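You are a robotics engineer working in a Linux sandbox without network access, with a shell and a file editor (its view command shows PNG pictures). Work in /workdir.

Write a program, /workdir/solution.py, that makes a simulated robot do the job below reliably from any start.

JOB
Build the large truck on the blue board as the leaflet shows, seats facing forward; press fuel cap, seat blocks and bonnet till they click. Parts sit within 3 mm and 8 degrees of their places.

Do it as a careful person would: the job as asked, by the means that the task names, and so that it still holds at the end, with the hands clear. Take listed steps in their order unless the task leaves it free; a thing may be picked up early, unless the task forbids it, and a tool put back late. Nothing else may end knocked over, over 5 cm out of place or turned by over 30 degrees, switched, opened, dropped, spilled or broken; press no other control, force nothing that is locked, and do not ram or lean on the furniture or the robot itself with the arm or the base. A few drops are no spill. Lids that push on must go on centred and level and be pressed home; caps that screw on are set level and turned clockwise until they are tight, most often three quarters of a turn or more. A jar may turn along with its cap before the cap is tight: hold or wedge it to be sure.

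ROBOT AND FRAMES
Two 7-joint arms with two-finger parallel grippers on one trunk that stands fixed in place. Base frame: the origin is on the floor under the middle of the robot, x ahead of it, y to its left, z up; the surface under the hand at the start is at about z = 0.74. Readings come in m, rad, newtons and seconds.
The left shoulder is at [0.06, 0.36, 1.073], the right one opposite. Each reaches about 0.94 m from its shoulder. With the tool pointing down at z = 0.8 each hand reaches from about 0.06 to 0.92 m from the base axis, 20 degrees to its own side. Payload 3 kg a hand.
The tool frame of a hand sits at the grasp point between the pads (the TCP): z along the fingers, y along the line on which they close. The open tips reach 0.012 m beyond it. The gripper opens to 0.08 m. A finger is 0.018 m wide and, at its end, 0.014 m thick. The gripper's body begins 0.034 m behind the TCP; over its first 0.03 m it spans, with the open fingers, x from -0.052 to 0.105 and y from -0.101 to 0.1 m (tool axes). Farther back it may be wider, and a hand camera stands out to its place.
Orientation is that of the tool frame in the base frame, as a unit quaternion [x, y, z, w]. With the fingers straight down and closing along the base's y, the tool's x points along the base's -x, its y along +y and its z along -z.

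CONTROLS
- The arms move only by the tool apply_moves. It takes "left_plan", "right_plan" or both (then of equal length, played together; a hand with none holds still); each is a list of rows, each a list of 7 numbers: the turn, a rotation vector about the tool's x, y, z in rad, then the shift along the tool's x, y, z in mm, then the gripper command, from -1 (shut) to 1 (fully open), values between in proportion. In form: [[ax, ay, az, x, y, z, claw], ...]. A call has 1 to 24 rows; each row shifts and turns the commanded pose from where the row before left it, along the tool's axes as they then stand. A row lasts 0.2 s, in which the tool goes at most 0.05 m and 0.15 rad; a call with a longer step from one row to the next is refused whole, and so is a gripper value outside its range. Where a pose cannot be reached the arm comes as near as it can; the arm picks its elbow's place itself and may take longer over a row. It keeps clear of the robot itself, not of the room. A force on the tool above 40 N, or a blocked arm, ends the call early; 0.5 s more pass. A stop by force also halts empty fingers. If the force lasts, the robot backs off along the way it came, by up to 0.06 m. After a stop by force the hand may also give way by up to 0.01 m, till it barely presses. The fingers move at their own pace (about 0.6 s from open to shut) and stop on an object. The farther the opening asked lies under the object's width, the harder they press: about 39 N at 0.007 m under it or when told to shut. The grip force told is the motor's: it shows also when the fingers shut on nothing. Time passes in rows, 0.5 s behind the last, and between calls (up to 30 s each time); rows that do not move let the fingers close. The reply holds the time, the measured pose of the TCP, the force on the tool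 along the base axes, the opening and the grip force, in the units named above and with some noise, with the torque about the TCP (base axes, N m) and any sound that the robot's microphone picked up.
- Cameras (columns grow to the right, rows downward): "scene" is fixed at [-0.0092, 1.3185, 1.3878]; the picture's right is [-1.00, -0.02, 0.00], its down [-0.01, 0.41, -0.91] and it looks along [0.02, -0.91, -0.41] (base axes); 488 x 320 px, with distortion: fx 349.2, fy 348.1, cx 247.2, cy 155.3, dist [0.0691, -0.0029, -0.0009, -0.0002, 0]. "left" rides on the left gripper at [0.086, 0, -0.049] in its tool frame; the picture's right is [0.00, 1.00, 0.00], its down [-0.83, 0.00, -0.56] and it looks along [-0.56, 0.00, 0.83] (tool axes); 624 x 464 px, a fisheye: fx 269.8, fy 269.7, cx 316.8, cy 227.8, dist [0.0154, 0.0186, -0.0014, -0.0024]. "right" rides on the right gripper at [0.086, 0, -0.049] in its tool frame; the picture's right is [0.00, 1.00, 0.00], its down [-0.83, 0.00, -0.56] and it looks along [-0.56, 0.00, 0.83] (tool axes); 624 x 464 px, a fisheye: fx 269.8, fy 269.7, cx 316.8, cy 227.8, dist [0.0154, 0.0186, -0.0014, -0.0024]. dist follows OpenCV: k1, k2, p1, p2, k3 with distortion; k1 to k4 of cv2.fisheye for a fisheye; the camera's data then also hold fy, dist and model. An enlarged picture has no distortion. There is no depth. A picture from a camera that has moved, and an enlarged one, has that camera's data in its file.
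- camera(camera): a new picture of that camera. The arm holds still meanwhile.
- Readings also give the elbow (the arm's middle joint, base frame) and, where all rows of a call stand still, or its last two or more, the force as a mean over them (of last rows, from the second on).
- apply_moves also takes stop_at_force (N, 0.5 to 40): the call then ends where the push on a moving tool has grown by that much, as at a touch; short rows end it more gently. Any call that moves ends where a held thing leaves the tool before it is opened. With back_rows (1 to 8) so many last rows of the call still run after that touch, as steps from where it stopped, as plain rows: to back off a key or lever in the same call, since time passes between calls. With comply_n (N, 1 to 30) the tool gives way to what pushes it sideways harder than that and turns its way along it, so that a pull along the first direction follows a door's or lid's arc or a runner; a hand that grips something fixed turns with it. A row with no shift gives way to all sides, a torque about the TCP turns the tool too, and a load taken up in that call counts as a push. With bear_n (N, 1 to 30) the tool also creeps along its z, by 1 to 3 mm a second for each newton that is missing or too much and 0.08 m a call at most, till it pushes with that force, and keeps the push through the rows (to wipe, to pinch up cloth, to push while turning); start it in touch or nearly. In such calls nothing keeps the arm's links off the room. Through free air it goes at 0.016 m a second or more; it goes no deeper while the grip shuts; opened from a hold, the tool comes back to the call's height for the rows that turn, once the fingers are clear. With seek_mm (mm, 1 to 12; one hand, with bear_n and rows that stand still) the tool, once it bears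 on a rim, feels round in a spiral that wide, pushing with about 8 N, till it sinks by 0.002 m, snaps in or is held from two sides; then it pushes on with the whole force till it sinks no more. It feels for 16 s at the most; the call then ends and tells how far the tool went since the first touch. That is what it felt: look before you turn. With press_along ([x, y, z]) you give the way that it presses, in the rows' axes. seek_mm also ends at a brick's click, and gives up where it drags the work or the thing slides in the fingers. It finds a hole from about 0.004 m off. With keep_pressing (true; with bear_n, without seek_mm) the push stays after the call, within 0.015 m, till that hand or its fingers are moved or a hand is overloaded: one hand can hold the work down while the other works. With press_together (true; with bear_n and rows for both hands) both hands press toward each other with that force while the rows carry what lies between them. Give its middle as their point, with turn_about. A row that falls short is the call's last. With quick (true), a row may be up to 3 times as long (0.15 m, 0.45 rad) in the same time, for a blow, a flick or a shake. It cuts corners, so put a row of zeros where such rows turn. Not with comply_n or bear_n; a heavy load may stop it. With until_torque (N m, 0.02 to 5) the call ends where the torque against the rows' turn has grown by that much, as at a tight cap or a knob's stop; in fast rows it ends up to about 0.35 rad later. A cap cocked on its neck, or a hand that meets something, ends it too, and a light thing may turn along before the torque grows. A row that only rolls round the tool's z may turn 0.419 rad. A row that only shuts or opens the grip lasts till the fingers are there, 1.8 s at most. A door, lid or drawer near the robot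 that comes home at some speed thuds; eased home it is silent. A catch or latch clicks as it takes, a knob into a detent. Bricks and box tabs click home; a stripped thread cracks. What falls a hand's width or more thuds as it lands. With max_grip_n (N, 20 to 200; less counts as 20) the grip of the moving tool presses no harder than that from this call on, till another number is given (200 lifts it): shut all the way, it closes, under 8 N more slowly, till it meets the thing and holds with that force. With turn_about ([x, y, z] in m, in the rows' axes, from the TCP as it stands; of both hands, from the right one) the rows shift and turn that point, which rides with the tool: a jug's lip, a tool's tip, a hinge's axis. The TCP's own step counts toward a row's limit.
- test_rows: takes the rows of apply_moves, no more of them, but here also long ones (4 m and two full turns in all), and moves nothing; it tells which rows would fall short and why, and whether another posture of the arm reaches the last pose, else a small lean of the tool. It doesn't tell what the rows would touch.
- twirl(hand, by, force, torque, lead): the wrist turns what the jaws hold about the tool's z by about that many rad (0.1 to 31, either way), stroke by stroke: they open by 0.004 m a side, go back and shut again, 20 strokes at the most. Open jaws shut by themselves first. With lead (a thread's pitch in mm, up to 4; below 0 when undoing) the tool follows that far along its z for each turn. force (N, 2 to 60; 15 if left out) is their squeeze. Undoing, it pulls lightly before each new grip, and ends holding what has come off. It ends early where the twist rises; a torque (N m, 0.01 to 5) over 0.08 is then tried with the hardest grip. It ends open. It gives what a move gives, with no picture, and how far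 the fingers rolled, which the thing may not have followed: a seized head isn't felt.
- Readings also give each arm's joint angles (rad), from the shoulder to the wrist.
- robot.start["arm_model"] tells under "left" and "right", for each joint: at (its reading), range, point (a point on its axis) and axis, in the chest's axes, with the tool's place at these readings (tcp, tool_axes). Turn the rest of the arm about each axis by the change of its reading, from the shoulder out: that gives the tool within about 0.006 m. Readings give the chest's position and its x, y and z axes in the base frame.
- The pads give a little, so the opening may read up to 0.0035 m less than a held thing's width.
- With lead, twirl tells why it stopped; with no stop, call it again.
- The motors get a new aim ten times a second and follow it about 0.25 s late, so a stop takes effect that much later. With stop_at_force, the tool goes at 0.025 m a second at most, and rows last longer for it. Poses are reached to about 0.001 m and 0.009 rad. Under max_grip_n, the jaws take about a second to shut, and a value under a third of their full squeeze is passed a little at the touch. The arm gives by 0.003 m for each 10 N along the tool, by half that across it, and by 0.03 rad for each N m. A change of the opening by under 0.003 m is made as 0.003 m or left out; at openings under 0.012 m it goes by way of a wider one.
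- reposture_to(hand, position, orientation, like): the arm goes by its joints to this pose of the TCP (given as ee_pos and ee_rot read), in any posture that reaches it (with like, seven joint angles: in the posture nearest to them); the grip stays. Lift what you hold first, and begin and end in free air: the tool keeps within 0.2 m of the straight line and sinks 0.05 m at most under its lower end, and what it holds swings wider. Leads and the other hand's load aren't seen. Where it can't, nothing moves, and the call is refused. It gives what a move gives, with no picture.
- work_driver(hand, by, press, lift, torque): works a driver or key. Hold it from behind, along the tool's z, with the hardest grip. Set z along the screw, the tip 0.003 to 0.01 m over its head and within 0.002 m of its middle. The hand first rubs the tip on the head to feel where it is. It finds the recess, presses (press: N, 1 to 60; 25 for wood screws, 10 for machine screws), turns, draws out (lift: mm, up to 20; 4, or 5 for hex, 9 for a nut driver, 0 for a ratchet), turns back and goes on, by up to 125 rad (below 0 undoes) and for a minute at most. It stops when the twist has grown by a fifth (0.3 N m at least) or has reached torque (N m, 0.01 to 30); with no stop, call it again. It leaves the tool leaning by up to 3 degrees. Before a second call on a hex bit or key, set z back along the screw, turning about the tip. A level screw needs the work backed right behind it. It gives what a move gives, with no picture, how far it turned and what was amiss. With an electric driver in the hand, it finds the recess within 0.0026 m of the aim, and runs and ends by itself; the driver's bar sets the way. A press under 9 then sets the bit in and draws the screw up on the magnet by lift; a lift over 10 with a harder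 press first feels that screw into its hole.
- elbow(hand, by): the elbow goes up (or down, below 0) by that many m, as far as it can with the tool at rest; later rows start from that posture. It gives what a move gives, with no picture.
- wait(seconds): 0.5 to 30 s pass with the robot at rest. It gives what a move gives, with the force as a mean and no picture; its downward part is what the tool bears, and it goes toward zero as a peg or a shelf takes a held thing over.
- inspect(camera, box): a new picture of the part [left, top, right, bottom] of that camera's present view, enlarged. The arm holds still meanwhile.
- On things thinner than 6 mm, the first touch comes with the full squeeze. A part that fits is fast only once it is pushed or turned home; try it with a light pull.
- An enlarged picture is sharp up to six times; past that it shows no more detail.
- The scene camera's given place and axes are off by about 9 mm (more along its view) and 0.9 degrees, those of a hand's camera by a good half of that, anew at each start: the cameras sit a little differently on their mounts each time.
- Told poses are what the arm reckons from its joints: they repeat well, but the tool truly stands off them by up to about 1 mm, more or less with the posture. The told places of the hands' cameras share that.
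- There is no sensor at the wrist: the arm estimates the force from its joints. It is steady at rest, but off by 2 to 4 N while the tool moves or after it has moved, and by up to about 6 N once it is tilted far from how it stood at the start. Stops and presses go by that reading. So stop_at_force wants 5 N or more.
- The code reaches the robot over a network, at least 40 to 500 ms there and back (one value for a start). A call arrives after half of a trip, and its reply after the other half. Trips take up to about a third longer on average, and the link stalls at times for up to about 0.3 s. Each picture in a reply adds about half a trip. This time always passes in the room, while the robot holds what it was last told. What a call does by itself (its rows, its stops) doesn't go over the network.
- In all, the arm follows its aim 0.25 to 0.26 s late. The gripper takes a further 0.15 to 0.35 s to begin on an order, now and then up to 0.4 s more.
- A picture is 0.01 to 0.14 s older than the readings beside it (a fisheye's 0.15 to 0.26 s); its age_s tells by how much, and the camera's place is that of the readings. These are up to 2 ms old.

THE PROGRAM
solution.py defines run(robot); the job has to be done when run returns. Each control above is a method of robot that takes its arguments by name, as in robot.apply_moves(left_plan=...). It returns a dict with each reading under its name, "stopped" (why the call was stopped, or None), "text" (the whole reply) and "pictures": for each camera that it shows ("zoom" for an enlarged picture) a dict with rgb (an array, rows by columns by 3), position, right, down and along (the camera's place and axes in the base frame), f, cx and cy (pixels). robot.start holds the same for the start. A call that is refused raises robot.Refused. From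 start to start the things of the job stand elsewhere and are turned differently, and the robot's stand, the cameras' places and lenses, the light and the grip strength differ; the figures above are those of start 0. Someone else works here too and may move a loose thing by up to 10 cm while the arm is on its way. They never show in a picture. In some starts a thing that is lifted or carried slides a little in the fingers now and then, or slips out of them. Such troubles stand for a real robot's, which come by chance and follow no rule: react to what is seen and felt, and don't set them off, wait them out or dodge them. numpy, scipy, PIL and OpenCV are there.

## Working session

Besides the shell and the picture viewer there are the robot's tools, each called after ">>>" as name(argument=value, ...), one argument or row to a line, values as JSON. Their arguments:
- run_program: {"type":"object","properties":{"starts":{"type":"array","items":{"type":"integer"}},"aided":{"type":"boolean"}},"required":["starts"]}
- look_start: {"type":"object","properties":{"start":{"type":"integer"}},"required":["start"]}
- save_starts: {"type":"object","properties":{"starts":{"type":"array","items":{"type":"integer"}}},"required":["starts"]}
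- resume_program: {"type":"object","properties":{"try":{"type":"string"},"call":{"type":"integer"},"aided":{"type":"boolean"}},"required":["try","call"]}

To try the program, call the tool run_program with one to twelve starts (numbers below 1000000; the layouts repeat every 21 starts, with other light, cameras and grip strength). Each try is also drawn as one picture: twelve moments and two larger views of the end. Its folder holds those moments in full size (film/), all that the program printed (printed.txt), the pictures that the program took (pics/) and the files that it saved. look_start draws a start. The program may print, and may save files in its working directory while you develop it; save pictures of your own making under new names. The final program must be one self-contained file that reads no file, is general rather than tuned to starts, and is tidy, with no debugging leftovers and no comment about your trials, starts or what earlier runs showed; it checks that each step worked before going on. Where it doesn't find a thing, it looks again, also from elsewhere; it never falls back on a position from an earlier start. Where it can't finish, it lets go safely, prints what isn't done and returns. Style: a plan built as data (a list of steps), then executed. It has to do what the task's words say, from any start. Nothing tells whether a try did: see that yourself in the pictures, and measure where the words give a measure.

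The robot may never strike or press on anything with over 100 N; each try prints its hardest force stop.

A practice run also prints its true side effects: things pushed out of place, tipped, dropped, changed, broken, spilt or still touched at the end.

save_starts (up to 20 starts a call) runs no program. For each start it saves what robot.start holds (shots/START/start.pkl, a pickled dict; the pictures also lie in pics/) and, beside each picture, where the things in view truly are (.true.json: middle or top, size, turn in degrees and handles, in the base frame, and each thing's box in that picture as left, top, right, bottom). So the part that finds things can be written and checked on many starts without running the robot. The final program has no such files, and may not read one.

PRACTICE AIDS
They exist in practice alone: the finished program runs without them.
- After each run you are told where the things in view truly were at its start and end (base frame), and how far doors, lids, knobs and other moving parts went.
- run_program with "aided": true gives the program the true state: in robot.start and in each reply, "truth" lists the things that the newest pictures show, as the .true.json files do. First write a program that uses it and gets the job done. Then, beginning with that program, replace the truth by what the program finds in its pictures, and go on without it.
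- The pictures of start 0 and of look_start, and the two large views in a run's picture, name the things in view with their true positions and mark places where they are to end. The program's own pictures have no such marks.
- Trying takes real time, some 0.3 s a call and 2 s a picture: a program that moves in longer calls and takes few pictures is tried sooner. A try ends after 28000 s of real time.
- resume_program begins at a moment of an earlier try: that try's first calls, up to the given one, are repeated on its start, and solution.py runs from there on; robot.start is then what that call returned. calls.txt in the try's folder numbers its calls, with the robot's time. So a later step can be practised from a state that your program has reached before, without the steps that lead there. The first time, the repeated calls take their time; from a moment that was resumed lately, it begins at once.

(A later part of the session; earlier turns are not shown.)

```bash
cd /workdir && cat src/i_skills.py src/j_plan.py
```

```text
# ---------------------------------------------------------------- taking a part

def refit(scene, part, views):
    """Brings a lying part's pose up to date; it counts as lost if the newest view does not show it."""
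    result = best_fit(scene, views[-1:], part, [part.pose])
    log("refit", part.kind, result.score, result.pose is not None and difference(result.pose, part.pose) * 1e3)  #dev
    if result.score < FAIR_FIT:
        part.lose(part.centre)
        raise Trouble(f"the {part.kind} was not where it had been")
    if len(views) > 1:
        result = fit(views, part.shape, part.pose, scene.obstacles(part), 2.5 * MM, slack=(0.004, 0.2))
        log("  joint", result.score, difference(result.pose, part.pose) * 1e3, rep(inverse(scene.site) @ result.pose))  #dev
    part.pose = result.pose


def measure(scene, part):
    """Looks at a lying part from two sides and returns the views."""
    views = [close_look(scene, part)]
    refit(scene, part, views)
    views.append(close_look(scene, part, unit(views[0].eye - part.centre)))
    refit(scene, part, views)
    return views


def field_for(part):
    """The radius of a picture that shows a part and enough round it."""
    return 0.055 + 0.5 * part.shape.radius


def close_on(grip, part, pose):
    """Goes in from the stand-off and shuts the fingers on a part at a pose."""
    arm, goal = grip.arm, pose @ grip.grasp
    arm.feel(goal, force=10, step=5 * MM, via=backed(goal, STANDOFF - 4 * MM))
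    if arm.is_at(goal, 2.5 * MM):
        arm.shut_on(grip.width)
        slip = difference(inverse(goal) @ arm.pose, np.eye(4)) * [1, 0, 1, 0, 1, 0]
        log("closed", arm.opening * 1e3, grip.width * 1e3, slip * 1e3, arm.reading("grip_force"))  #dev
        if max(grip.width / 2, grip.width - 4.5 * MM) < arm.opening < grip.width + grip.extra + 2.5 * MM:
            arm.load, arm.hold, arm.width, part.pose = part, inverse(grip.grasp @ nudge(slip, np.zeros(3))), grip.width, None
            return
        arm.open_to(grip.gape)
    arm.glide(backed(arm.pose, STANDOFF))
    raise Trouble(f"the {arm.hand} hand did not get hold of the {part.kind}")


def let_go(arm, gap=RELEASE_GAP):
    """Opens the fingers a little and draws them back."""
    arm.open_to(max(NARROWEST, max(arm.width, arm.opening) + gap))
    arm.load = arm.hold = None
    arm.feel(backed(arm.pose, 15 * MM), force=15, step=5 * MM)
    arm.glide(backed(arm.pose, STANDOFF - 15 * MM))


def pick_up(scene, grip, part, views):
    arm = grip.arm
    arm.open_to(grip.gape)
    scene.travel(arm, backed(part.pose @ grip.grasp, STANDOFF))
    refit(scene, part, [*views, scene.look(arm, part.centre, field_for(part))])
    close_on(grip, part, part.pose)
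    scene.rise_clear(arm)


def put_down(scene, arm):
    """Lays what a hand holds on a free spot of the board."""
    part, place = arm.load, free_place(scene, arm)
    if place is None:
        raise Trouble(f"there is no free spot for the {part.kind}")
    log("put down", part.kind, rep(inverse(scene.site) @ place))  #dev
    scene.travel(arm, shifted(place, 12 * MM * UP) @ inverse(arm.hold))
    arm.feel(shifted(place, -6 * MM * UP) @ inverse(arm.hold), step=2.5 * MM)
    part.pose = arm.load_pose
    let_go(arm, 2 * APPROACH_GAP)
    scene.rise_clear(arm)


def make_room(scene, part, views):
    """Moves a part that is hard to get at into the open, or else a neighbour that is in its way."""
    grip = any_grip(scene, part)
    if grip is None:
        neighbours = [other for other in scene.parts if other is not part and other.pose is not None and not other.built
                      and other.kind not in STAND_POSES and norm(other.centre - part.centre) < other.shape.radius + 0.12]
        neighbours.sort(key=lambda other: (any_grip(scene, part, other) is None, norm(other.centre - part.centre)))
        neighbour = next((other for other in neighbours if any_grip(scene, other)), None)
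        if neighbour is None:
            raise Trouble(f"there is no way to grasp the {part.kind}")
        return make_room(scene, neighbour, measure(scene, neighbour))
    log("aside", part.kind, grip.arm.hand, grip.width * 1e3, grip.extra * 1e3, rep(grip.grasp).round())  #dev
    pick_up(scene, grip, part, views)
    return put_down(scene, grip.arm)


# ---------------------------------------------------------------- a part in the hand

HOLD_SPREAD = np.array([1.0 * MM, 0.5 * MM, 1.0 * MM, 0.012, 0.03, 0.012])
SLIDES = [at(x, 0, z, pitch=pitch) for x, z in ((0, 0), (0, 4), (0, 8), (0, -4), (4, 0), (-4, 0), (5, 5), (-5, 5))
          for pitch in (0, -9, 9, -20, 20)]


def fit_load(scene, arm, views):
    """Learns from views how the part sits in the fingers, searching wider if it seems to have slid."""
    part, axes = arm.load, np.kron(np.eye(2), arm.pose[:3, :3])
    obstacles, slack = scene.obstacles(part), axes / HOLD_SPREAD ** 2 @ axes.T
    result = fit(views, part.shape, arm.load_pose, obstacles, 3 * MM, slack)
    log("load", part.kind, result.score, result.count, difference(inverse(arm.pose) @ result.pose, arm.hold) * 1e3)  #dev
    if result.score < 0.3 or apart(part.kind, result.pose, arm.load_pose) > 2.5 * MM:
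        slid = max((fit(views, part.shape, arm.pose @ slide @ arm.hold, obstacles, 4 * MM, slack / 9) for slide in SLIDES),
                   key=lambda other: other.score)
        log("  slid?", slid.score, slid.count, difference(inverse(arm.pose) @ slid.pose, arm.hold) * 1e3)  #dev
        result = slid if slid.score > 1.1 * result.score else result
    if result.score > 0.7 * FAIR_FIT:
        arm.hold = inverse(arm.pose) @ result.pose


def post_observer(scene, arm, unlike=None):
    """Puts the free hand's camera where it sees the held part from the side; tells whether that worked."""
    shape, pose, relief = arm.load.shape, arm.load_pose, scene.relief()
    points, centre = moved(pose, shape.points[::max(1, len(shape.points) // 60)]), moved(pose, shape.centre)

    def rate(eyes):
        shows, sight = relief.shows(points, eyes), unit(eyes - centre)
        for body, place in arm.bodies():
            near, far = moved(inverse(place), points), moved(inverse(place), eyes)
            shows &= ~np.array([body.hides(near, eye, 0.0) for eye in far])
        same = 0 if unlike is None else 6 * np.maximum(0, sight @ unlike - 0.6) / 0.4
        return 8 * (1 - shows.mean(1)) + 5 * (1 - np.abs(sight @ arm.pose[:3, 1])) + same

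    for distance in (0.24, 0.32):
        try:
            scene.travel(*scene.vantage([arm.other], centre, distance, rate))
            return True
        except Trouble as trouble:
            log("no observer", trouble)  #dev
            continue
    return False


def views_of(scene, arm, part, pose, observed):
    """Views of a part from a hand and from the observing hand, both true to the truck."""
    centre = moved(pose, part.shape.centre)
    views = [scene.look(arm.other, centre, field_for(part) + 0.02)] if observed else []
    truck, own = scene.truck, scene.look(arm, centre, field_for(part))
    for view in views:
        view.pose = scene.truck @ inverse(truck) @ view.pose
        view.blockers = arm.other.blockers()
    return [*views, own]


def pass_over(scene, move):
    """Hands the part from the first grip to the second."""
    (giver, taker), part = move.grips, move.part
    taker.arm.open_to(taker.gape)
    scene.travel(giver.arm, move.meeting @ inverse(giver.arm.hold))
    scene.travel(taker.arm, backed(giver.arm.load_pose @ taker.grasp, 0.1), gap=10 * MM)
    taker.arm.glide(backed(giver.arm.load_pose @ taker.grasp, STANDOFF + 0.01))
    views = views_of(scene, taker.arm, part, giver.arm.load_pose, observed=True)
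    fit_load(scene, giver.arm, views)
    result = fit(views[-1:], part.shape, giver.arm.load_pose, [], 2 * MM, slack=(MM, 0.004))
    log("pass", result.score, result.count, difference(result.pose, giver.arm.load_pose) * 1e3)  #dev
    held = Grip(giver.arm, inverse(giver.arm.hold), giver.width)
    if apart(part.kind, giver.arm.hold, inverse(giver.grasp)) > 2.5 * MM and not share_part(held, taker.grasp[None], np.array([taker.width])):
        taker.arm.glide(backed(taker.arm.pose, 0.06))
        raise Trouble(f"the {part.kind} slid in the fingers")
    close_on(taker, part, result.pose)
    let_go(giver.arm)
    giver.arm.glide(backed(giver.arm.pose, 0.06))


# ---------------------------------------------------------------- fitting a part

MISFITS = np.array([at(), at(z=3), at(z=6), *(at(z=3, pitch=9 * side) for side in SIDES),
                    *(at(z=3, roll=9 * side) for side in SIDES)])


def clear_height(scene, part, target):
    """How high over its target a part is just clear of everything."""
    heights = np.arange(0, 0.1, MM)
    points = moved(shifted(target, heights[:, None] * UP), np.vstack([part.shape.hull_points, part.shape.skin]))
    return heights[np.argmax(scene.relief().room(points) >= 4)]


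class Insertion:
    """Brings a held part into its place, which is given in the truck's frame."""

    def __init__(self, scene, arm, place, clicks):
        self.scene, self.arm, self.part, self.place, self.clicks = scene, arm, arm.load, place, clicks
        self.first_hold, self.observed, self.clicked = arm.hold, False, False
        self.entry = clear_height(scene, self.part, self.target)

    @property
    def target(self):
        return self.scene.truck @ self.place

    @property
    def height(self):
        return self.arm.load_pose[2, 3] - self.target[2, 3]

    def tool(self, height):
        return shifted(self.target, height * UP) @ inverse(self.arm.hold)

    def sight(self):
        arm = self.arm
        fit_load(self.scene, arm, views_of(self.scene, arm, self.part, arm.load_pose, self.observed))
        log("line up", difference(arm.load_pose, self.target) * 1e3)  #dev
        if apart(self.part.kind, arm.hold, self.first_hold) > 4 * MM:
            if np.isinf(stance_costs(self.scene.relief(), self.tool(MM)[None], np.array([arm.width + RELEASE_GAP]))):
                raise Trouble(f"the {self.part.kind} slid in the fingers")

    def line_up(self):
        """Looks and corrects while coming down, so that the joints do not reverse before the part enters."""
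        self.sight()
        for _ in range(3):
            self.arm.feel(self.tool(self.entry), via=self.tool(self.entry + 6 * MM))
            self.sight()
            if self.arm.is_at(self.tool(self.entry), 1.6 * MM):
                return
            self.arm.glide(self.tool(self.entry + 10 * MM), settle=0)

    def is_in(self):
        log("height", difference(self.arm.load_pose, self.target) * 1e3, self.arm.reading("force"))  #dev
        return self.height < (3.5 if self.clicks else 2.5) * MM

    def lower(self, may_seek):
        """Comes down until the part touches; tells whether it has gone in."""
        arm = self.arm
        arm.sounds.clear()
        arm.feel(self.tool(-5 * MM), force=6, step=1.5 * MM, via=self.tool(self.entry - 1.5 * MM))
        if not self.is_in():
            arm.feel(shifted(arm.pose, -(self.height + 5 * MM) * UP), force=11, step=MM)
        if may_seek and not self.is_in():
            arm.seek(9)
            arm.ease_off()
        return self.is_in()

    def run(self):
        scene, arm = self.scene, self.arm
        scene.travel(arm, self.tool(self.entry + 10 * MM))
        for attempt in range(4):
            if attempt != 1:
                unlike = unit(arm.other.pose[:3, 3] - arm.pose[:3, 3]) if attempt else None
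                self.observed = post_observer(scene, arm, unlike)
            self.line_up()
            if self.lower(may_seek=attempt > 1):
                self.clicked = self.clicks and press(arm, (18, 27))
                self.is_in()  #dev
                return
            arm.feel(shifted(arm.pose, (self.entry + 10 * MM - self.height) * UP), force=20)
        raise Trouble(f"the {self.part.kind} did not go in")


def press(arm, forces):
    """Presses down slowly, harder each time, until something clicks or slides; tells whether it clicked."""
    start = arm.pose[2, 3]
    for force in forces:
        if not arm.has_clicked() and arm.pose[2, 3] > start - 5 * MM:
            arm.feel(shifted(arm.pose, -(7 * MM + 1.4 * GIVE * force) * UP), force, step=0.8 * MM)
            arm.ease_off()
    return arm.has_clicked()


def press_on_top(scene, part):
    """Presses a part home with the shut fingertips; tells whether it clicked."""
    top = moved(part.pose, np.r_[0, 0, part.shape.high[2]]) + TIP * UP
    rotations = np.array([pointing(yaw, pitch) for yaw in range(0, 360, 30) for pitch in (0, -15, 15)])
    poses, relief = frame(top, rotations), scene.relief(part)
    stance = stance_costs(relief, poses, np.zeros(len(poses)))
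    costs = np.array([stance + reach_costs(scene, relief, arm, poses) for arm in scene.arms])
    if np.isinf(costs.min()):
        return False
    arm, pose = scene.arms[costs.argmin() // len(poses)], poses[costs.argmin() % len(poses)]
    arm.open_to(0)
    scene.travel(arm, shifted(pose, 10 * MM * UP))
    arm.sounds.clear()
    arm.feel(shifted(pose, -8 * MM * UP), step=2 * MM)
    clicked = press(arm, (18, 27, 33))
    scene.rise_clear(arm)
    return clicked


def placing_error(scene, part, place):
    """How far a part's middle is off its place, and by what angle it is turned."""
    targets = scene.truck @ place @ SYMMETRIES[part.kind]
    turn = norm(difference(targets, part.pose)[:, 3:]).min()
    if part.kind in ("fuel cap", "spare tyre"):
        turn = np.arccos(min(1.0, abs(part.pose[2, 2])))
    return part.centre - moved(targets[0], part.shape.centre), turn


def deliver(scene, move, step):
    """Fits a part that has been picked up, lets go of it and makes sure that it sits right."""
    part, arm, place = move.part, move.grips[-1].arm, inverse(scene.truck) @ move.target
    if move.meeting is not None:
        pass_over(scene, move)
    insertion = Insertion(scene, arm, place, step.clicks)
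    insertion.run()
    part.pose = arm.load_pose
    let_go(arm)
    views = views_of(scene, arm, part, part.pose, insertion.observed)
    result = best_fit(scene, views, part, [part.pose, *(insertion.target @ MISFITS)], 3 * MM)
    scene.rise_clear(arm)
    log("CHECK", part.kind, result.score, result.count, result.pose is not None and difference(result.pose, insertion.target) * 1e3, insertion.clicked)  #dev
    if result.score < 0.75 * FAIR_FIT:
        part.lose(part.centre)
        raise Trouble(f"the {part.kind} did not stay in its place")
    part.pose = result.pose
    offset, turn = placing_error(scene, part, place)
    if step.clicks and not insertion.clicked:
        if norm(offset[:2]) > 2.5 * MM or turn > np.radians(8) or not press_on_top(scene, part):
            raise Trouble(f"the {part.kind} did not click")
    elif norm(offset) > 2.5 * MM or turn > np.radians(5):
        raise Trouble(f"the {part.kind} sits badly")
    part.pose, part.built = insertion.target, True


# ---------------------------------------------------------------- the plan

@dataclass(eq=False)
class Step:
    """One part to be fitted, with its place in the truck's frame."""
    kind: str
    place: np.ndarray
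    clicks: bool = False


PLAN = [
    Step("fuel cap", at(-88, -51, 66), clicks=True),
    *(Step("seat block", at(x, y, 32), clicks=True) for x, y in POCKETS),
    Step("dashboard", at(51, 0, 32)),
    *(Step("seat", at(x, y, 49.5)) for x, y in POCKETS),
    Step("engine", at(106, 0, 44)),
    Step("bonnet", at(106.1, 0, 59.5), clicks=True),
    Step("back panel", at(-66.05, 0, 48)),
    Step("windscreen", at(66.05, 0, 48)),
    *(Step("door", at(x, y, 32)) for x, y in DOORWAYS),
    Step("roof", at(0, 0, 102)),
    Step("spare tyre", at(-107, 0, 54)),
]
MOST_ATTEMPTS = 10


def fetch(scene, step):
    """Picks up a part for a step and returns the move that will take it to its place."""
    for _ in range(4):
        targets = scene.truck @ step.place @ SYMMETRIES[step.kind]
        parts = [part for part in scene.parts if part.kind == step.kind and part.pose is not None and not part.built]
        if not parts:
            raise Trouble(f"no {step.kind} is to be seen")
        parts.sort(key=lambda part: (norm(part.centre - targets[0, :3, 3]) > 0.06, part.failures, -part.centre[2]))
        part = scene.current = next((part for part in parts[:-1] if best_move(scene, part, targets)), parts[-1])
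        views = measure(scene, part)
        move = best_move(scene, part, targets)
        if move is not None and part.failures % 3 < 2:
            log("move", move.cost, [(g.arm.hand, round(g.width * 1e3), rep(g.grasp).round()) for g in move.grips])  #dev
            pick_up(scene, move.grips[0], part, views)
            return move
        make_room(scene, part, views)
        part.failures += part.failures % 3 == 2
    raise Trouble(f"there is no way to bring the {step.kind} to its place")


def next_move(scene, step):
    """Goes on with a part that is still in a hand if that makes sense; else fetches one."""
    for arm in scene.arms:
        if arm.load:
            move = None
            if arm.load.kind == step.kind and (arm.load.failures < 2 or step.kind in STAND_POSES):
                move = onward_move(scene, arm, scene.truck @ step.place @ SYMMETRIES[step.kind])
            if move is not None:
                return move
            put_down(scene, arm)
    return fetch(scene, step)


def regain(scene):
    """After trouble: finds out what the hands still hold, frees them and looks for what is lost."""
    for arm in scene.arms:
        arm.ease_off()
        if arm.load and arm.opening < max(arm.width / 2, arm.width - 5 * MM):
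            if arm.other.load is not arm.load:
                arm.load.lose(arm.pose[:3, 3])
            arm.load = arm.hold = None
    if not scene.free_arms():
        let_go(scene.arms[0])
    for arm in sorted(scene.arms, key=lambda arm: -arm.pose[2, 3]):
        scene.rise_clear(arm)
    for part in scene.lost():
        if part.last_seen is not None and part.pose is None:
            point, part.last_seen = part.last_seen, None
            search_near(scene, point)


def carry_out(scene, step):
    """Tries a step until it has worked; tells whether it has."""
    for attempt in range(MOST_ATTEMPTS):
        try:
            if attempt:
                regain(scene)
            if attempt in (1, 4) and any(part.kind == step.kind for part in scene.lost()):
                survey(scene)
            deliver(scene, next_move(scene, step), step)
            return True
        except Trouble as trouble:
            print(f"{step.kind}: {trouble}")
            log("Trouble", trouble, traceback.format_exc().splitlines()[-4:-1:2] if "refused" in str(trouble) else "")  #dev
            if scene.current is not None:
                scene.current.failures += 1
    return False


def withdraw(scene):
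    """Lays down whatever is still held and takes both hands out of the way."""
    for action in (put_down, Scene.rise_clear, Scene.park):
        for arm in scene.arms:
            try:
                if arm.load or action is not put_down:
                    action(scene, arm)
            except Trouble as trouble:
                print(f"withdrawing: {trouble}")


def run(robot):
    scene, remaining = Scene(robot), list(PLAN)
    try:
        calibrate(scene)
        survey(scene)
    except Trouble as trouble:
        print(f"Nothing is built: {trouble}")
        return
    while remaining and carry_out(scene, remaining[0]):
        remaining.pop(0)
    withdraw(scene)
    print("Not done: " + ", ".join(step.kind for step in remaining) if remaining else "The truck is built.")
```

```bash
cd /workdir && cat dev/main_exp.py dev/rec.py dev/build.py dev/rp.py dev/rv.py dev/st.sh dev/lg.sh; ls runs/019_start0 | head -40; ls runs/019_start0/film
```

```text
import warnings; warnings.filterwarnings("ignore", "Gimbal")
LAST = 99
def run(robot):
    scene = begin(robot)
    if not STATE:
        calibrate(scene); checkpoint(scene, "cal")
        survey(scene); checkpoint(scene, "s0")
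    k = 0
    try:
        for k, step in enumerate(PLAN):
            if k < sum(p.built for p in scene.parts): continue
            log("=== STEP", k, step.kind)
            if not carry_out(scene, step): print("FAILED step", k); break
            checkpoint(scene, "s%d" % (k + 1))
            if k >= LAST: break
        else:
            withdraw(scene)
    except Exception as e:
        print(k, repr(e)); log(traceback.format_exc())
    print("%d built, t %.0f real %.0f cpu %.0f" % (sum(p.built for p in scene.parts), Recorder.t, time.time() - _T0, time.process_time()))


# ================================================================ DEV ONLY
import pickle, time, traceback, base64, zlib
_T0 = time.time()
_LOG = open("log.txt", "w")
def log(*a):
    print("[%d %.0fs]" % (Recorder.calls, Recorder.t), *[np.round(x, 2) if isinstance(x, (np.ndarray, float)) else x for x in a], file=_LOG, flush=True)
np.set_printoptions(precision=2, suppress=True, linewidth=200)
def rep(p):
    return np.r_[p[:3, 3] * 1e3, Rotation.from_matrix(p[:3, :3]).as_euler("ZYX", degrees=True)]

class Recorder:
    calls = 0; t = 0.0
    def __init__(self, robot):
        self.robot = robot; self.start = robot.start; self.Refused = robot.Refused
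        self.file = open("replies.pkl", "wb"); self.dump("start", {}, robot.start)
    def dump(self, name, kw, reply):
        r = dict(reply)
        if r.get("pictures"):
            r["pictures"] = {k: dict(p, rgb=cv2.imencode(".png", p["rgb"], [cv2.IMWRITE_PNG_COMPRESSION, 1])[1]) for k, p in r["pictures"].items()}
        pickle.dump((name, kw, r), self.file); self.file.flush()
    def __getattr__(self, name):
        def call(**kw):
            try:
                reply = getattr(self.robot, name)(**kw)
            except self.robot.Refused as e:
                self.dump(name, kw, {"refused": str(e)}); log("REFUSED", name, e); raise
            Recorder.calls += 1; Recorder.t = reply.get("t", Recorder.t)
            self.dump(name, kw, reply)
            return reply
        return call

def _names():
    d = {id(s): k for k, s in SHAPES.items()}
    d.update({id(globals()[k]): k for k in ("TRUCK", "STANDS", "BOARD", "PALM", "FINGER", "LEAFLET", "PALM_FRONT")})
    return d
def state_of(scene):
    return dict(site=scene.site, truck=scene.truck, leaflet=scene.leaflet, readings={k: v for k, v in scene.arms[0].readings.items() if k not in ("pictures", "arm_model")},
                parts=[dict(p.__dict__) for p in scene.parts], calls=Recorder.calls,
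                arms=[dict({k: getattr(a, k) for k in ("mount", "mount_error", "error", "white", "aim_opening", "hold", "width")}, load=a.load and scene.parts.index(a.load)) for a in scene.arms])
def restore(scene, st, readings=False):
    scene.site, scene.leaflet, scene.truck = st["site"], st["leaflet"], st.get("truck", st["site"])
    if readings: scene.arms[0].readings.update(st["readings"])
    for p, d in zip(scene.parts, st["parts"]): p.__dict__.update(d)
    for a, d in zip(scene.arms, st["arms"]):
        a.__dict__.update(d); a.load = None if d["load"] is None else scene.parts[d["load"]]
def checkpoint(scene, name):
    pickle.dump(state_of(scene), open("cp_%s.pkl" % name, "wb")); log("checkpoint", name)
def save_view(view, name=None, scene=None):
    n = _names()
    pickle.dump(dict(call=Recorder.calls, pose=view.pose, white=view.white, blockers=[(n[id(s)], p) for s, p in view.blockers], state=scene and state_of(scene)), open("view_%s.pkl" % (name or Recorder.calls), "wb"))
"""build.py final | build.py dev/main_x.py [checkpoint.pkl]"""
import sys, glob, base64, zlib, pickle
src=''.join(open(f).read() for f in sorted(glob.glob('/workdir/src/*.py')))
if sys.argv[1]=='final':
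    src=''.join(l for l in src.splitlines(True) if not l.rstrip().endswith('#dev'))
else:
    src+=open('/workdir/dev/rec.py').read()
    if len(sys.argv)>2:
        st=pickle.load(open(sys.argv[2],'rb')); st['start']=pickle.load(open(sys.argv[2].rsplit('/',1)[0]+'/start_small.pkl','rb')); print('resume at call',st['calls'])
        src+='\nSTATE=pickle.loads(zlib.decompress(base64.b64decode(%r)))\n'%base64.b64encode(zlib.compress(pickle.dumps(st)))
    else: src+='\nSTATE=None\n'
    src+='''
def begin(robot):
    if STATE:
        Recorder.calls = STATE["calls"]; open("first.txt", "w").write(str(Recorder.calls))
        start = dict(STATE["start"]); start.update({k: v for k, v in STATE["readings"].items()}); start.update({k: v for k, v in robot.start.items() if k not in ("pictures", "arm_model")})
        start["pictures"] = {k: dict(p, rgb=np.zeros(p["rgb"], np.uint8)) for k, p in start["pictures"].items()}
        rec = Recorder(robot); rec.start = start
        pickle.dump(STATE["start"], open("start_small.pkl", "wb"))
        scene = Scene(rec); restore(scene, STATE)
        return scene
    pickle.dump(dict(robot.start, pictures={k: dict(p, rgb=p["rgb"].shape) for k, p in robot.start["pictures"].items()}), open("start_small.pkl", "wb"))
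    return Scene(Recorder(robot))
'''+open(sys.argv[1]).read()
compile(src,'solution.py','exec'); open('/workdir/solution.py','w').write(src); print(len(src.splitlines()),'lines')
from lib import *
def replies(run):
    out=[]; f=open(run+'/replies.pkl','rb')
    while True:
        try: out.append(pickle.load(f))
        except EOFError: break
    return [o for o in out if 'refused' not in o[2]]
def picture(r):
    p=list(r['pictures'].values())[0]; return dict(p,rgb=cv2.imdecode(p['rgb'],1))
NAMED=dict(SHAPES,TRUCK=TRUCK,STANDS=STANDS,BOARD=BOARD,PALM=PALM,FINGER=FINGER,LEAFLET=LEAFLET,PALM_FRONT=PALM_FRONT)
def saved_view(run,name,R=None):
    d=pickle.load(open(f'{run}/view_{name}.pkl','rb')); R=R or replies(run); off=first_call(run)
    p=picture(R[d['call']-off][2]); v=View(p,d['pose'],d['white']); v.rgb=p['rgb']; v.blockers=[(NAMED[n],q) for n,q in d['blockers']]; v.name=name; v.extra=d; return v
def first_call(run):
    return int(open(run+'/first.txt').read()) if os.path.exists(run+'/first.txt') else 0
def rep(p): return np.r_[p[:3,3]*1e3,Rotation.from_matrix(p[:3,:3]).as_euler('ZYX',degrees=True)]
if __name__=='__main__':
    R=replies(sys.argv[1]); off=first_call(sys.argv[1]); a,b=(int(sys.argv[2]),int(sys.argv[3])) if len(sys.argv)>2 else (off,off+len(R))
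    for i in range(max(a-off,0),min(b-off+1,len(R))):
        n,kw,r=R[i]; h=next((k[:-5] for k in kw if k.endswith('_plan')),kw.get('hand',kw.get('camera')))
        s='%d %s %s'%(i+off,n[:7],(h or '-')[0])
        if h and h+'_ee_pos' in r:
            T=frame(r[h+'_ee_pos'],Rotation.from_quat(r[h+'_ee_rot']).as_matrix()); le,ya=lean_and_yaw(T[:3,:3])
            s+=' t%.1f n%d p%s lean%.1f yaw%.1f F%s o%.1f'%(r['t'],len(kw.get(h+'_plan',[])),np.round(T[:3,3]*1e3,1),np.degrees(norm(le)),np.degrees(ya),np.round(r[h+'_force'],0),r[h+'_opening']*1e3)
            if '-j' in sys.argv: s+=' q%s'%np.array(r[h+'_joint angles'])
            s+=' '+' '.join('%s=%s'%(k,np.round(v,1)) for k,v in kw.items() if not k.endswith('_plan') and k!='hand')
            keys=set(r)-{'stopped','text','t','chest position','chest axes','head pan, tilt','pictures'}
            s+=' '.join(' %s:%s'%(k,r[k]) for k in keys if not k.startswith(('left_','right_')))
            if r['stopped']: s+=' STOP '+str(r['stopped'])[:110]
            if '-t' in sys.argv: s+='\n   '+' | '.join(l for l in r['text'].splitlines() if not l.startswith(('left_','right_','chest','head','t:')))
        elif n=='test_rows': s+=' '+r['text'][:200].replace('\n',' ')
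        print(s)
from rp import *
def scene_at(run,v):
    s=int(run.rsplit('start',1)[1]); st=pickle.load(open(run+'/start_small.pkl','rb'))
    class Rb: start=dict(st,pictures={k:dict(p,rgb=np.zeros(p['rgb'],np.uint8)) for k,p in st['pictures'].items()})
    sc=Scene(Rb); d=v.extra['state']; sc.site,sc.leaflet=d['site'],d['leaflet']; sc.truck=d.get('truck',d['site']); sc.arms[0].readings.update(d['readings'])
    for p,q in zip(sc.parts,d['parts']): p.__dict__.update(q)
    for a,q in zip(sc.arms,d['arms']): a.__dict__.update(q); a.load=None if q['load'] is None else sc.parts[q['load']]
    return sc
def view_calls(run): return sorted(int(os.path.basename(f)[5:-4]) for f in glob.glob(run+'/view_[0-9]*.pkl'))
if __name__=='__main__':
    # rv.py RUN [-n] call... : overlays of what the program believed
    run='runs/'+sys.argv[1]; R=replies(run); C=view_calls(run); ims=[]; names=[]
    for c in [a for a in sys.argv[2:] if a[0]!='-']:
        c=min(C,key=lambda k:abs(k-int(c))); v=saved_view(run,c,R); sc=scene_at(run,v)
        ims.append(overlay(v,[] if '-n' in sys.argv else sc.obstacles())); names.append(str(c))
    sheet('/tmp/a.png',ims,names=names,sc=1 if len(ims)<3 else 0.7 if len(ims)<7 else 0.5)
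#!/bin/bash
# st.sh RUN from to : one line per step
dev/lg.sh $1 "${2:-STEP 0 }" "${3:-XXX}" "STEP|height|CHECK|heard|rouble|unwind|aside|no clear" | awk '/STEP/{printf "\n%s",$0;next} /height/{printf " | h %s %s %s",$3,$4,$5;next} /Trouble/{printf " |%s",$0;next} {sub(/^\[[0-9]+\]/,""); printf " |%s",$0}' | sed -E 's/reply (left|right) \[[^]]*\] //g; s/unwind (left|right) \[[^]]*\]/unwind/g; s/\[.heard: //g; s/=== STEP //; s/h \[/h /g; s/Trouble the/!/g; s/ (True|False)//g'; echo
#!/bin/bash
# lg.sh RUN from-regex to-regex [grep pattern]
sed -n "/$2/,/$3/p" runs/$1/log.txt | grep -E "${4:-STEP|move|closed|pass|line up|height|CHECK|reply|rouble|wound|unwind|aside|observer}" | grep -vE "reply.*\[.stopped in row [0-9]+ \((left|right) hand\): the force on the tool changed" | sed -E 's/\[ +/[/g; s/ +/ /g; s/ [0-9]+s\]/]/; s/., .stopped in row [0-9]+ \((left|right) hand\): the force on the tool changed.*//; s/the (left|right) tool went since the first touch/went/; s/stopped in row [0-9]+ \((left|right) hand\)//; s/\. / /g; s/([0-9]\.[0-9])[0-9]+ /\1 /g; s/array//g' | uniq | cut -c1-${W:-150}
calls.txt
cp_cal.pkl
cp_s0.pkl
cp_s1.pkl
cp_s10.pkl
cp_s11.pkl
cp_s12.pkl
cp_s13.pkl
cp_s14.pkl
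cp_s15.pkl
cp_s2.pkl
cp_s3.pkl
cp_s4.pkl
cp_s5.pkl
cp_s6.pkl
cp_s7.pkl
cp_s8.pkl
cp_s9.pkl
film
film.png
log.txt
pics
printed.txt
replies.pkl
solution.py
start_small.pkl
view_1000.pkl
view_1001.pkl
view_1006.pkl
view_1007.pkl
view_1009.pkl
view_1010.pkl
view_1017.pkl
view_1018.pkl
view_102.pkl
view_1020.pkl
view_1021.pkl
view_103.pkl
view_1032.pkl
view_1033.pkl
00_0s.png
01_57s.png
02_101s.png
03_224s.png
04_350s.png
05_540s.png
06_738s.png
07_1027s.png
08_1270s.png
09_1568s.png
10_1838s.png
11_2237s.png
```

View /workdir/start0/pics/000_scene.png

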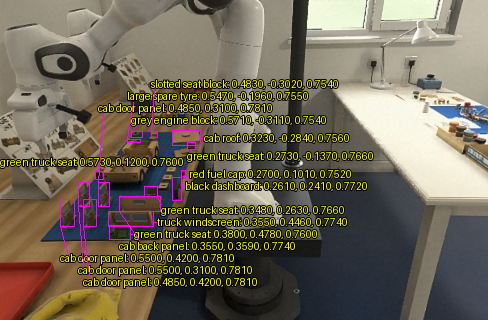

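```bash
cd /workdir && export OMP_NUM_THREADS=1 OPENBLAS_NUM_THREADS=1 && python3 dev/rp.py runs/019_start0 645 684 | cut -c1-170; sed -n '/STEP 13/,/STEP 14/p' runs/019_start0/log.txt | cut -c1-200 | head -60
```

```text
645 inspect r
646 inspect l
647 apply_m l t1343.6 n19 p[470.4 123.6 841.9] lean29.0 yaw-1.2 F[-3. -1. -2.] o4.0 stop_at_force=6 left joints allow a turn about the tool's z of:[4.712, -0.349]  stoppe
648 apply_m l t1344.8 n1 p[470.4 123.6 841.9] lean29.0 yaw-1.2 F[-2. -1. -2.] o13.9  left joints allow a turn about the tool's z of:[4.712, -0.349]
649 apply_m l t1346.0 n3 p[477.9 123.9 855.2] lean29.0 yaw-1.2 F[-3. -0. -3.] o13.9 stop_at_force=15 left joints allow a turn about the tool's z of:[4.712, -1.745]
650 apply_m l t1347.2 n3 p[487.4 123.6 872.3] lean29.0 yaw-1.2 F[-4. -1. -1.] o13.9  left joints allow a turn about the tool's z of:[4.712, -1.745]
651 inspect r
652 inspect l
653 apply_m l t1350.1 n1 p[487.  123.4 882.4] lean29.0 yaw-1.2 F[-3. -1. -2.] o13.9  left joints allow a turn about the tool's z of:[4.712, -1.745]
654 apply_m l t1356.0 n24 p[422.1 449.2 890.5] lean34.9 yaw179.9 F[-3. -0. -3.] o13.9  left joints allow a turn about the tool's z of:[0.349, -5.236]
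655 apply_m l t1356.8 n1 p[422.  449.  890.7] lean34.9 yaw180.0 F[-3. -0. -3.] o13.9  left joints allow a turn about the tool's z of:[0.349, -5.236]
656 inspect l
657 apply_m l t1362.9 n24 p[417.7 397.7 886.8] lean20.9 yaw-7.5 F[-2. -3. -2.] o13.9  left joints allow a turn about the tool's z of:[3.316, -2.269]
658 apply_m l t1363.8 n2 p[417.8 395.9 887.3] lean20.1 yaw0.0 F[-3. -1. -1.] o13.9  left joints allow a turn about the tool's z of:[3.491, -2.094]
659 inspect l
660 apply_m l t1367.8 n1 p[417.7 395.9 887.2] lean20.1 yaw0.0 F[-3. -1. -1.] o13.9  left joints allow a turn about the tool's z of:[3.491, -2.094]
661 apply_m l t1369.3 n4 p[375.2 453.7 855.5] lean31.9 yaw-3.0 F[-3. -1. -2.] o13.9  left joints allow a turn about the tool's z of:[3.316, -2.443]
662 apply_m l t1370.5 n3 p[375.5 452.9 838.5] lean31.8 yaw-3.5 F[-2. -0. -2.] o13.9  left joints allow a turn about the tool's z of:[3.316, -2.443]
663 apply_m l t1371.5 n2 p[375.6 453.7 830.7] lean31.8 yaw-3.0 F[-2. -1. -2.] o13.9 stop_at_force=8.0 left joints allow a turn about the tool's z of:[3.316, -2.443]
664 inspect l
665 apply_m l t1374.2 n8 p[358.7 446.8 800. ] lean31.8 yaw-3.0 F[-2.  0. -1.] o13.9 stop_at_force=10 left joints allow a turn about the tool's z of:[4.014, -2.443]
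666 apply_m l t1376.5 n2 p[358.7 446.6 800.3] lean31.7 yaw-2.9 F[-2. -4. -0.] o4.3 max_grip_n=20 left joints allow a turn about the tool's z of:[4.014, -2.443]
667 apply_m l t1377.7 n3 p[357.8 446.1 824. ] lean31.8 yaw-3.2 F[ -1.  -4. -15.] o4.6  left joints allow a turn about the tool's z of:[3.316, -2.443]
668 apply_m r t1383.6 n21 p[ 418.4 -701.3 1065.8] lean0.3 yaw-30.3 F[-0. -0. -1.] o44.2  right joints allow a turn about the tool's z of:[2.269, -3.491]
669 apply_m l t1387.9 n17 p[467.3  -8.1 924.8] lean29.8 yaw-0.6 F[-0. -2. -2.] o4.0  left joints allow a turn about the tool's z of:[4.887, -1.571]
670 apply_m l t1389.3 n4 p[467.5  -7.2 900. ] lean29.8 yaw-0.6 F[-1. -1. -0.] o4.0  left joints allow a turn about the tool's z of:[4.887, -1.571]
671 apply_m l t1390.7 n4 p[468.3  -7.4 881. ] lean30.3 yaw-0.6 F[-2. -0. -0.] o4.0 stop_at_force=8.0 left joints allow a turn about the tool's z of:[4.887, -1.571]
672 apply_m r t1396.0 n21 p[ 466.  -198.7  994.2] lean34.8 yaw90.0 F[-1.  3.  1.] o44.2  right joints allow a turn about the tool's z of:[4.014, -1.745]
673 inspect r
674 inspect l
675 apply_m l t1399.2 n3 p[467.2  -9.1 872.5] lean30.3 yaw-0.6 F[-1. -2. -0.] o4.0 stop_at_force=8.0 left joints allow a turn about the tool's z of:[4.887, -1.571]
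676 inspect r
677 inspect l
678 apply_m l t1406.1 n21 p[467.4  -7.9 849. ] lean30.9 yaw-1.1 F[-2. -2.  0.] o4.0 stop_at_force=6 stopped in row 21 (left hand):the force on the tool changed by as much
679 apply_m l t1407.3 n1 p[467.4  -7.9 849.1] lean30.9 yaw-1.1 F[-2. -2.  0.] o13.9  left joints allow a turn about the tool's z of:[4.887, -1.571]
680 apply_m l t1408.5 n3 p[475.3  -8.4 862.1] lean30.9 yaw-1.2 F[-3. -1. -2.] o13.9 stop_at_force=15 left joints allow a turn about the tool's z of:[4.887, -1.571]
681 apply_m l t1409.7 n3 p[485.2  -8.  878.7] lean30.9 yaw-1.1 F[-3. -1. -3.] o13.9  left joints allow a turn about the tool's z of:[4.887, -1.571]
682 inspect r
683 inspect l
684 apply_m l t1412.9 n1 p[485.3  -8.3 884.2] lean30.7 yaw-1.2 F[-3. -0. -4.] o13.9  left joints allow a turn about the tool's z of:[4.887, -1.571]
[653 1350s] === STEP 13 windscreen
[656 1357s] look left 0.0 1 1 [-0.07 -0.98  0.13 -1.22 -0.3   0.57] [ -0.38  -7.   -11.4 ]
[656 1357s] refit windscreen 0.25 [  -1.94   -6.95    1.97 -131.25   22.26   21.75]
[659 1364s] look left 0.0 1 1 [-0.51 -0.48  0.09 -0.43  1.33  1.24] [ -0.38  -7.   -11.4 ]
[659 1364s] refit windscreen 0.34 [ 0.26  0.49  1.59 10.11 18.54  0.83]
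[659 1364s]   joint 0.29 [ 0.48  0.5   1.4   8.32 12.63 -1.33] [-371.12 -110.02    1.37   -0.01  -11.39    0.01]
[659 1364s] move 1.56 [('left', 4, array([  -0.,    2.,   55.,  -90.,  -30., -180.]))]
[664 1372s] look left 0.0 1 1 [-0.9  -0.87  0.81 -1.62  1.32 -0.08] [ -0.38  -7.   -11.4 ]
[664 1372s] refit windscreen 0.33 [-0.51  0.47  0.66 -1.75 14.88 -2.96]
[664 1372s]   joint 0.3 [-0.01  0.03 -0.1  -0.37  0.51  0.75] [-371.15 -110.03    1.27    0.04  -11.41   -0.02]
[666 1376s] closed 4.3 4.02 [-0.32 -0.   -0.42 -0.   -0.47 -0.  ] 19.8
[671 1391s] no observer no camera gets a view of the place
[673 1396s] look right 0.58 308 2 [ 0.35  0.73  0.18 -0.9  -1.54  1.18] [ -0.49  -7.35 -13.1 ]
[674 1396s] look left 0.7 505 2 [-0.76 -0.24 -0.09 -3.11  1.12  0.56] [ -0.38  -7.05 -13.45]
[674 1396s] load windscreen 0.6 314 [ -0.51   0.26  -0.26  -4.54 -14.02  -2.98]
[674 1396s] line up [ 0.89  0.65 32.26 -4.25 -7.75  5.16]
[676 1399s] look right 0.6 255 3 [ 0.57  0.74  0.37 -1.19 -0.12  0.95] [ -0.4   -7.44 -12.61]
[677 1399s] look left 0.7 510 2 [-0.52 -0.06  0.17 -2.56  0.63  0.81] [ -0.36  -7.09 -13.54]
[677 1399s] load windscreen 0.63 304 [ 0.17  0.27  0.05 -1.8   3.05 -1.63]
[677 1399s] line up [-0.02 -0.19 23.96  8.36 -5.28  3.32]
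[678 1406s]   reply left [-1.9 -2.   0.5] ["stopped in row 21 (left hand): the force on the tool changed by as much as was asked; the commanded pose now lies on the row's lin"]
[678 1406s] height [-0.4   0.42  0.48 -1.41  4.93 -2.33] [-1.9 -2.   0.5]
[678 1406s] height [-0.4   0.42  0.48 -1.41  4.93 -2.33] [-1.9 -2.   0.5]
[678 1406s] height [-0.4   0.42  0.48 -1.41  4.93 -2.33] [-1.9 -2.   0.5]
[682 1410s] look right 0.48 397 2 [ 0.51  0.33  0.51 -0.83 -0.4   0.64] [ -0.46  -7.37 -12.98]
[683 1410s] look left 0.64 582 2 [-0.43 -0.24  0.14 -2.73  0.39  0.75] [ -0.39  -7.09 -13.38]
[684 1413s] CHECK windscreen 0.57 472 [  0.02  -0.69   0.16 -37.58   1.06   1.13] False
[684 1413s] checkpoint s14
[684 1413s] === STEP 14 door
```

```bash
cd /workdir && export OMP_NUM_THREADS=1 OPENBLAS_NUM_THREADS=1 && python3 dev/rv.py 019_start0 651 656 659 664 673 682
```

```text
(no output)
```

View /tmp/a.png

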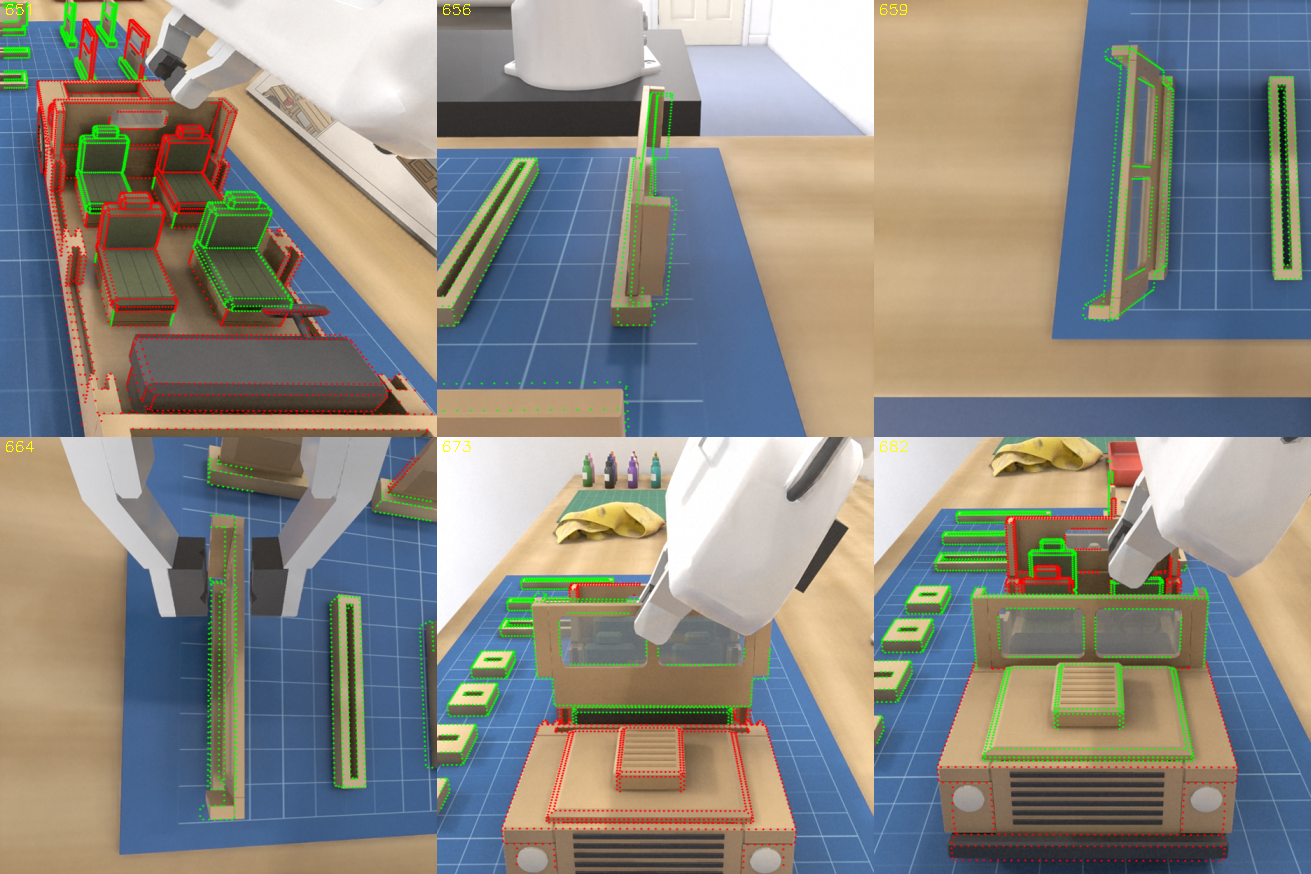

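```bash
cd /workdir && export OMP_NUM_THREADS=1 OPENBLAS_NUM_THREADS=1 && sed -n '/STEP 14/,/STEP 15/p' runs/019_start0/log.txt | grep -vE "look|identify" | cut -c1-170 | head -30; python3 dev/rp.py runs/019_start0 685 700 | sed -E 's/(left|right) joints allow.*//' | cut -c1-170;  python3 dev/rv.py 019_start0 -n 664 687 690 693 696 699
```

```text
[684 1413s] === STEP 14 door
[687 1422s] refit door 0.46 [  -0.22   -6.46    1.9  -166.28  -34.27  -37.7 ]
[689 1426s] refit door 0.42 [ 1.29  1.25  1.01 14.06 14.43 26.47]
[689 1426s]   joint 0.37 [  0.35   1.26   1.51  -9.67  17.06 -10.62] [-240.7    20.27    4.77   -3.16   -9.41    1.23]
[689 1426s] move 0.72 [('left', 4, array([  0.,  -0.,  59.,   0.,   0., 180.]))]
[695 1439s] refit door 0.64 [ -0.04  -2.54   3.46 -65.67  21.09  44.89]
[695 1439s]   joint 0.35 [-0.06  0.02  0.74 -1.45 13.93 19.89] [-240.73   20.21    5.51   -1.88   -9.52    0.43]
[697 1444s] closed 4.0 4.02 [ 0.46 -0.   -0.05 -0.   -2.69 -0.  ] 19.9
[705 1457s] load door 0.5 250 [-0.27  0.1   0.59  3.49 43.41  8.08]
[705 1457s]   slid? 0.57 268 [-1.17  0.42  0.32  4.41 52.4  -5.09]
[705 1457s] line up [ 0.79 -0.46 88.54 49.81  0.64  8.38]
[708 1462s] load door 0.55 264 [ 0.27  0.11  0.02 -0.97  0.02 -1.65]
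[708 1462s] line up [-0.03  0.14 77.95  1.14  0.08 -1.43]
[711 1477s]   reply left [-1.6 -0.8 -0.3] ["stopped in row 6 (left hand): the force on the tool changed by as much as was asked; the commanded pose now lies on the row's 
[711 1477s] height [ 0.28 -0.07  0.45 -0.25  1.5  -1.47] [-1.6 -0.8 -0.3]
[711 1477s] height [ 0.28 -0.07  0.45 -0.25  1.5  -1.47] [-1.6 -0.8 -0.3]
[711 1477s] height [ 0.28 -0.07  0.45 -0.25  1.5  -1.47] [-1.6 -0.8 -0.3]
[717 1483s] CHECK door 0.56 194 [ 0.09 -0.49  0.12 -5.56 -2.54 -3.81] False
[717 1483s] checkpoint s15
[717 1483s] === STEP 15 door
685 apply_m l t1421.0 n22 p[508.1 350.6 909.1] lean35.0 yaw-119.7 F[-1. -1. -2.] o13.9  
686 apply_m l t1422.5 n4 p[509.7 350.3 889.6] lean35.0 yaw-120.2 F[-2. -4. -1.] o13.9  
687 inspect l
688 apply_m l t1426.5 n8 p[475.  216.7 876.6] lean20.3 yaw-120.1 F[-0. -1. -4.] o13.9  
689 inspect l
690 apply_m l t1428.9 n1 p[475.2 216.8 876.6] lean20.2 yaw-120.1 F[-0. -1. -4.] o13.9  
691 apply_m l t1434.4 n24 p[483.5 300.1 869.2] lean5.1 yaw45.6 F[-1. -1. -1.] o13.9  
692 apply_m l t1436.4 n7 p[485.1 320.9 866.9] lean9.4 yaw86.8 F[-2. -0. -2.] o13.9  
693 apply_m l t1437.6 n3 p[484.9 320.8 855.3] lean9.4 yaw86.8 F[-2. -1. -4.] o13.9  
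694 apply_m l t1438.8 n3 p[485.2 321.8 842.1] lean9.9 yaw86.9 F[-2. -2. -2.] o13.9 stop_at_force=8.0 
695 inspect l
696 apply_m l t1441.4 n8 p[486.  315.3 808.9] lean9.4 yaw88.3 F[-1.  0. -4.] o13.9 stop_at_force=10 
697 apply_m l t1443.7 n2 p[486.  315.4 808.9] lean9.4 yaw88.3 F[-4. -1. -4.] o4.0 max_grip_n=20 
698 apply_m l t1445.2 n4 p[485.4 315.9 848.6] lean9.4 yaw88.1 F[-1. -2. -3.] o4.0  
699 apply_m l t1450.9 n24 p[515.4 133.4 949.5] lean2.0 yaw-52.9 F[-2.  1. -4.] o4.0  
700 apply_m l t1452.7 n6 p[523.8  86.1 949.4] lean0.3 yaw-90.3 F[-2.  1. -2.] o4.0  
```

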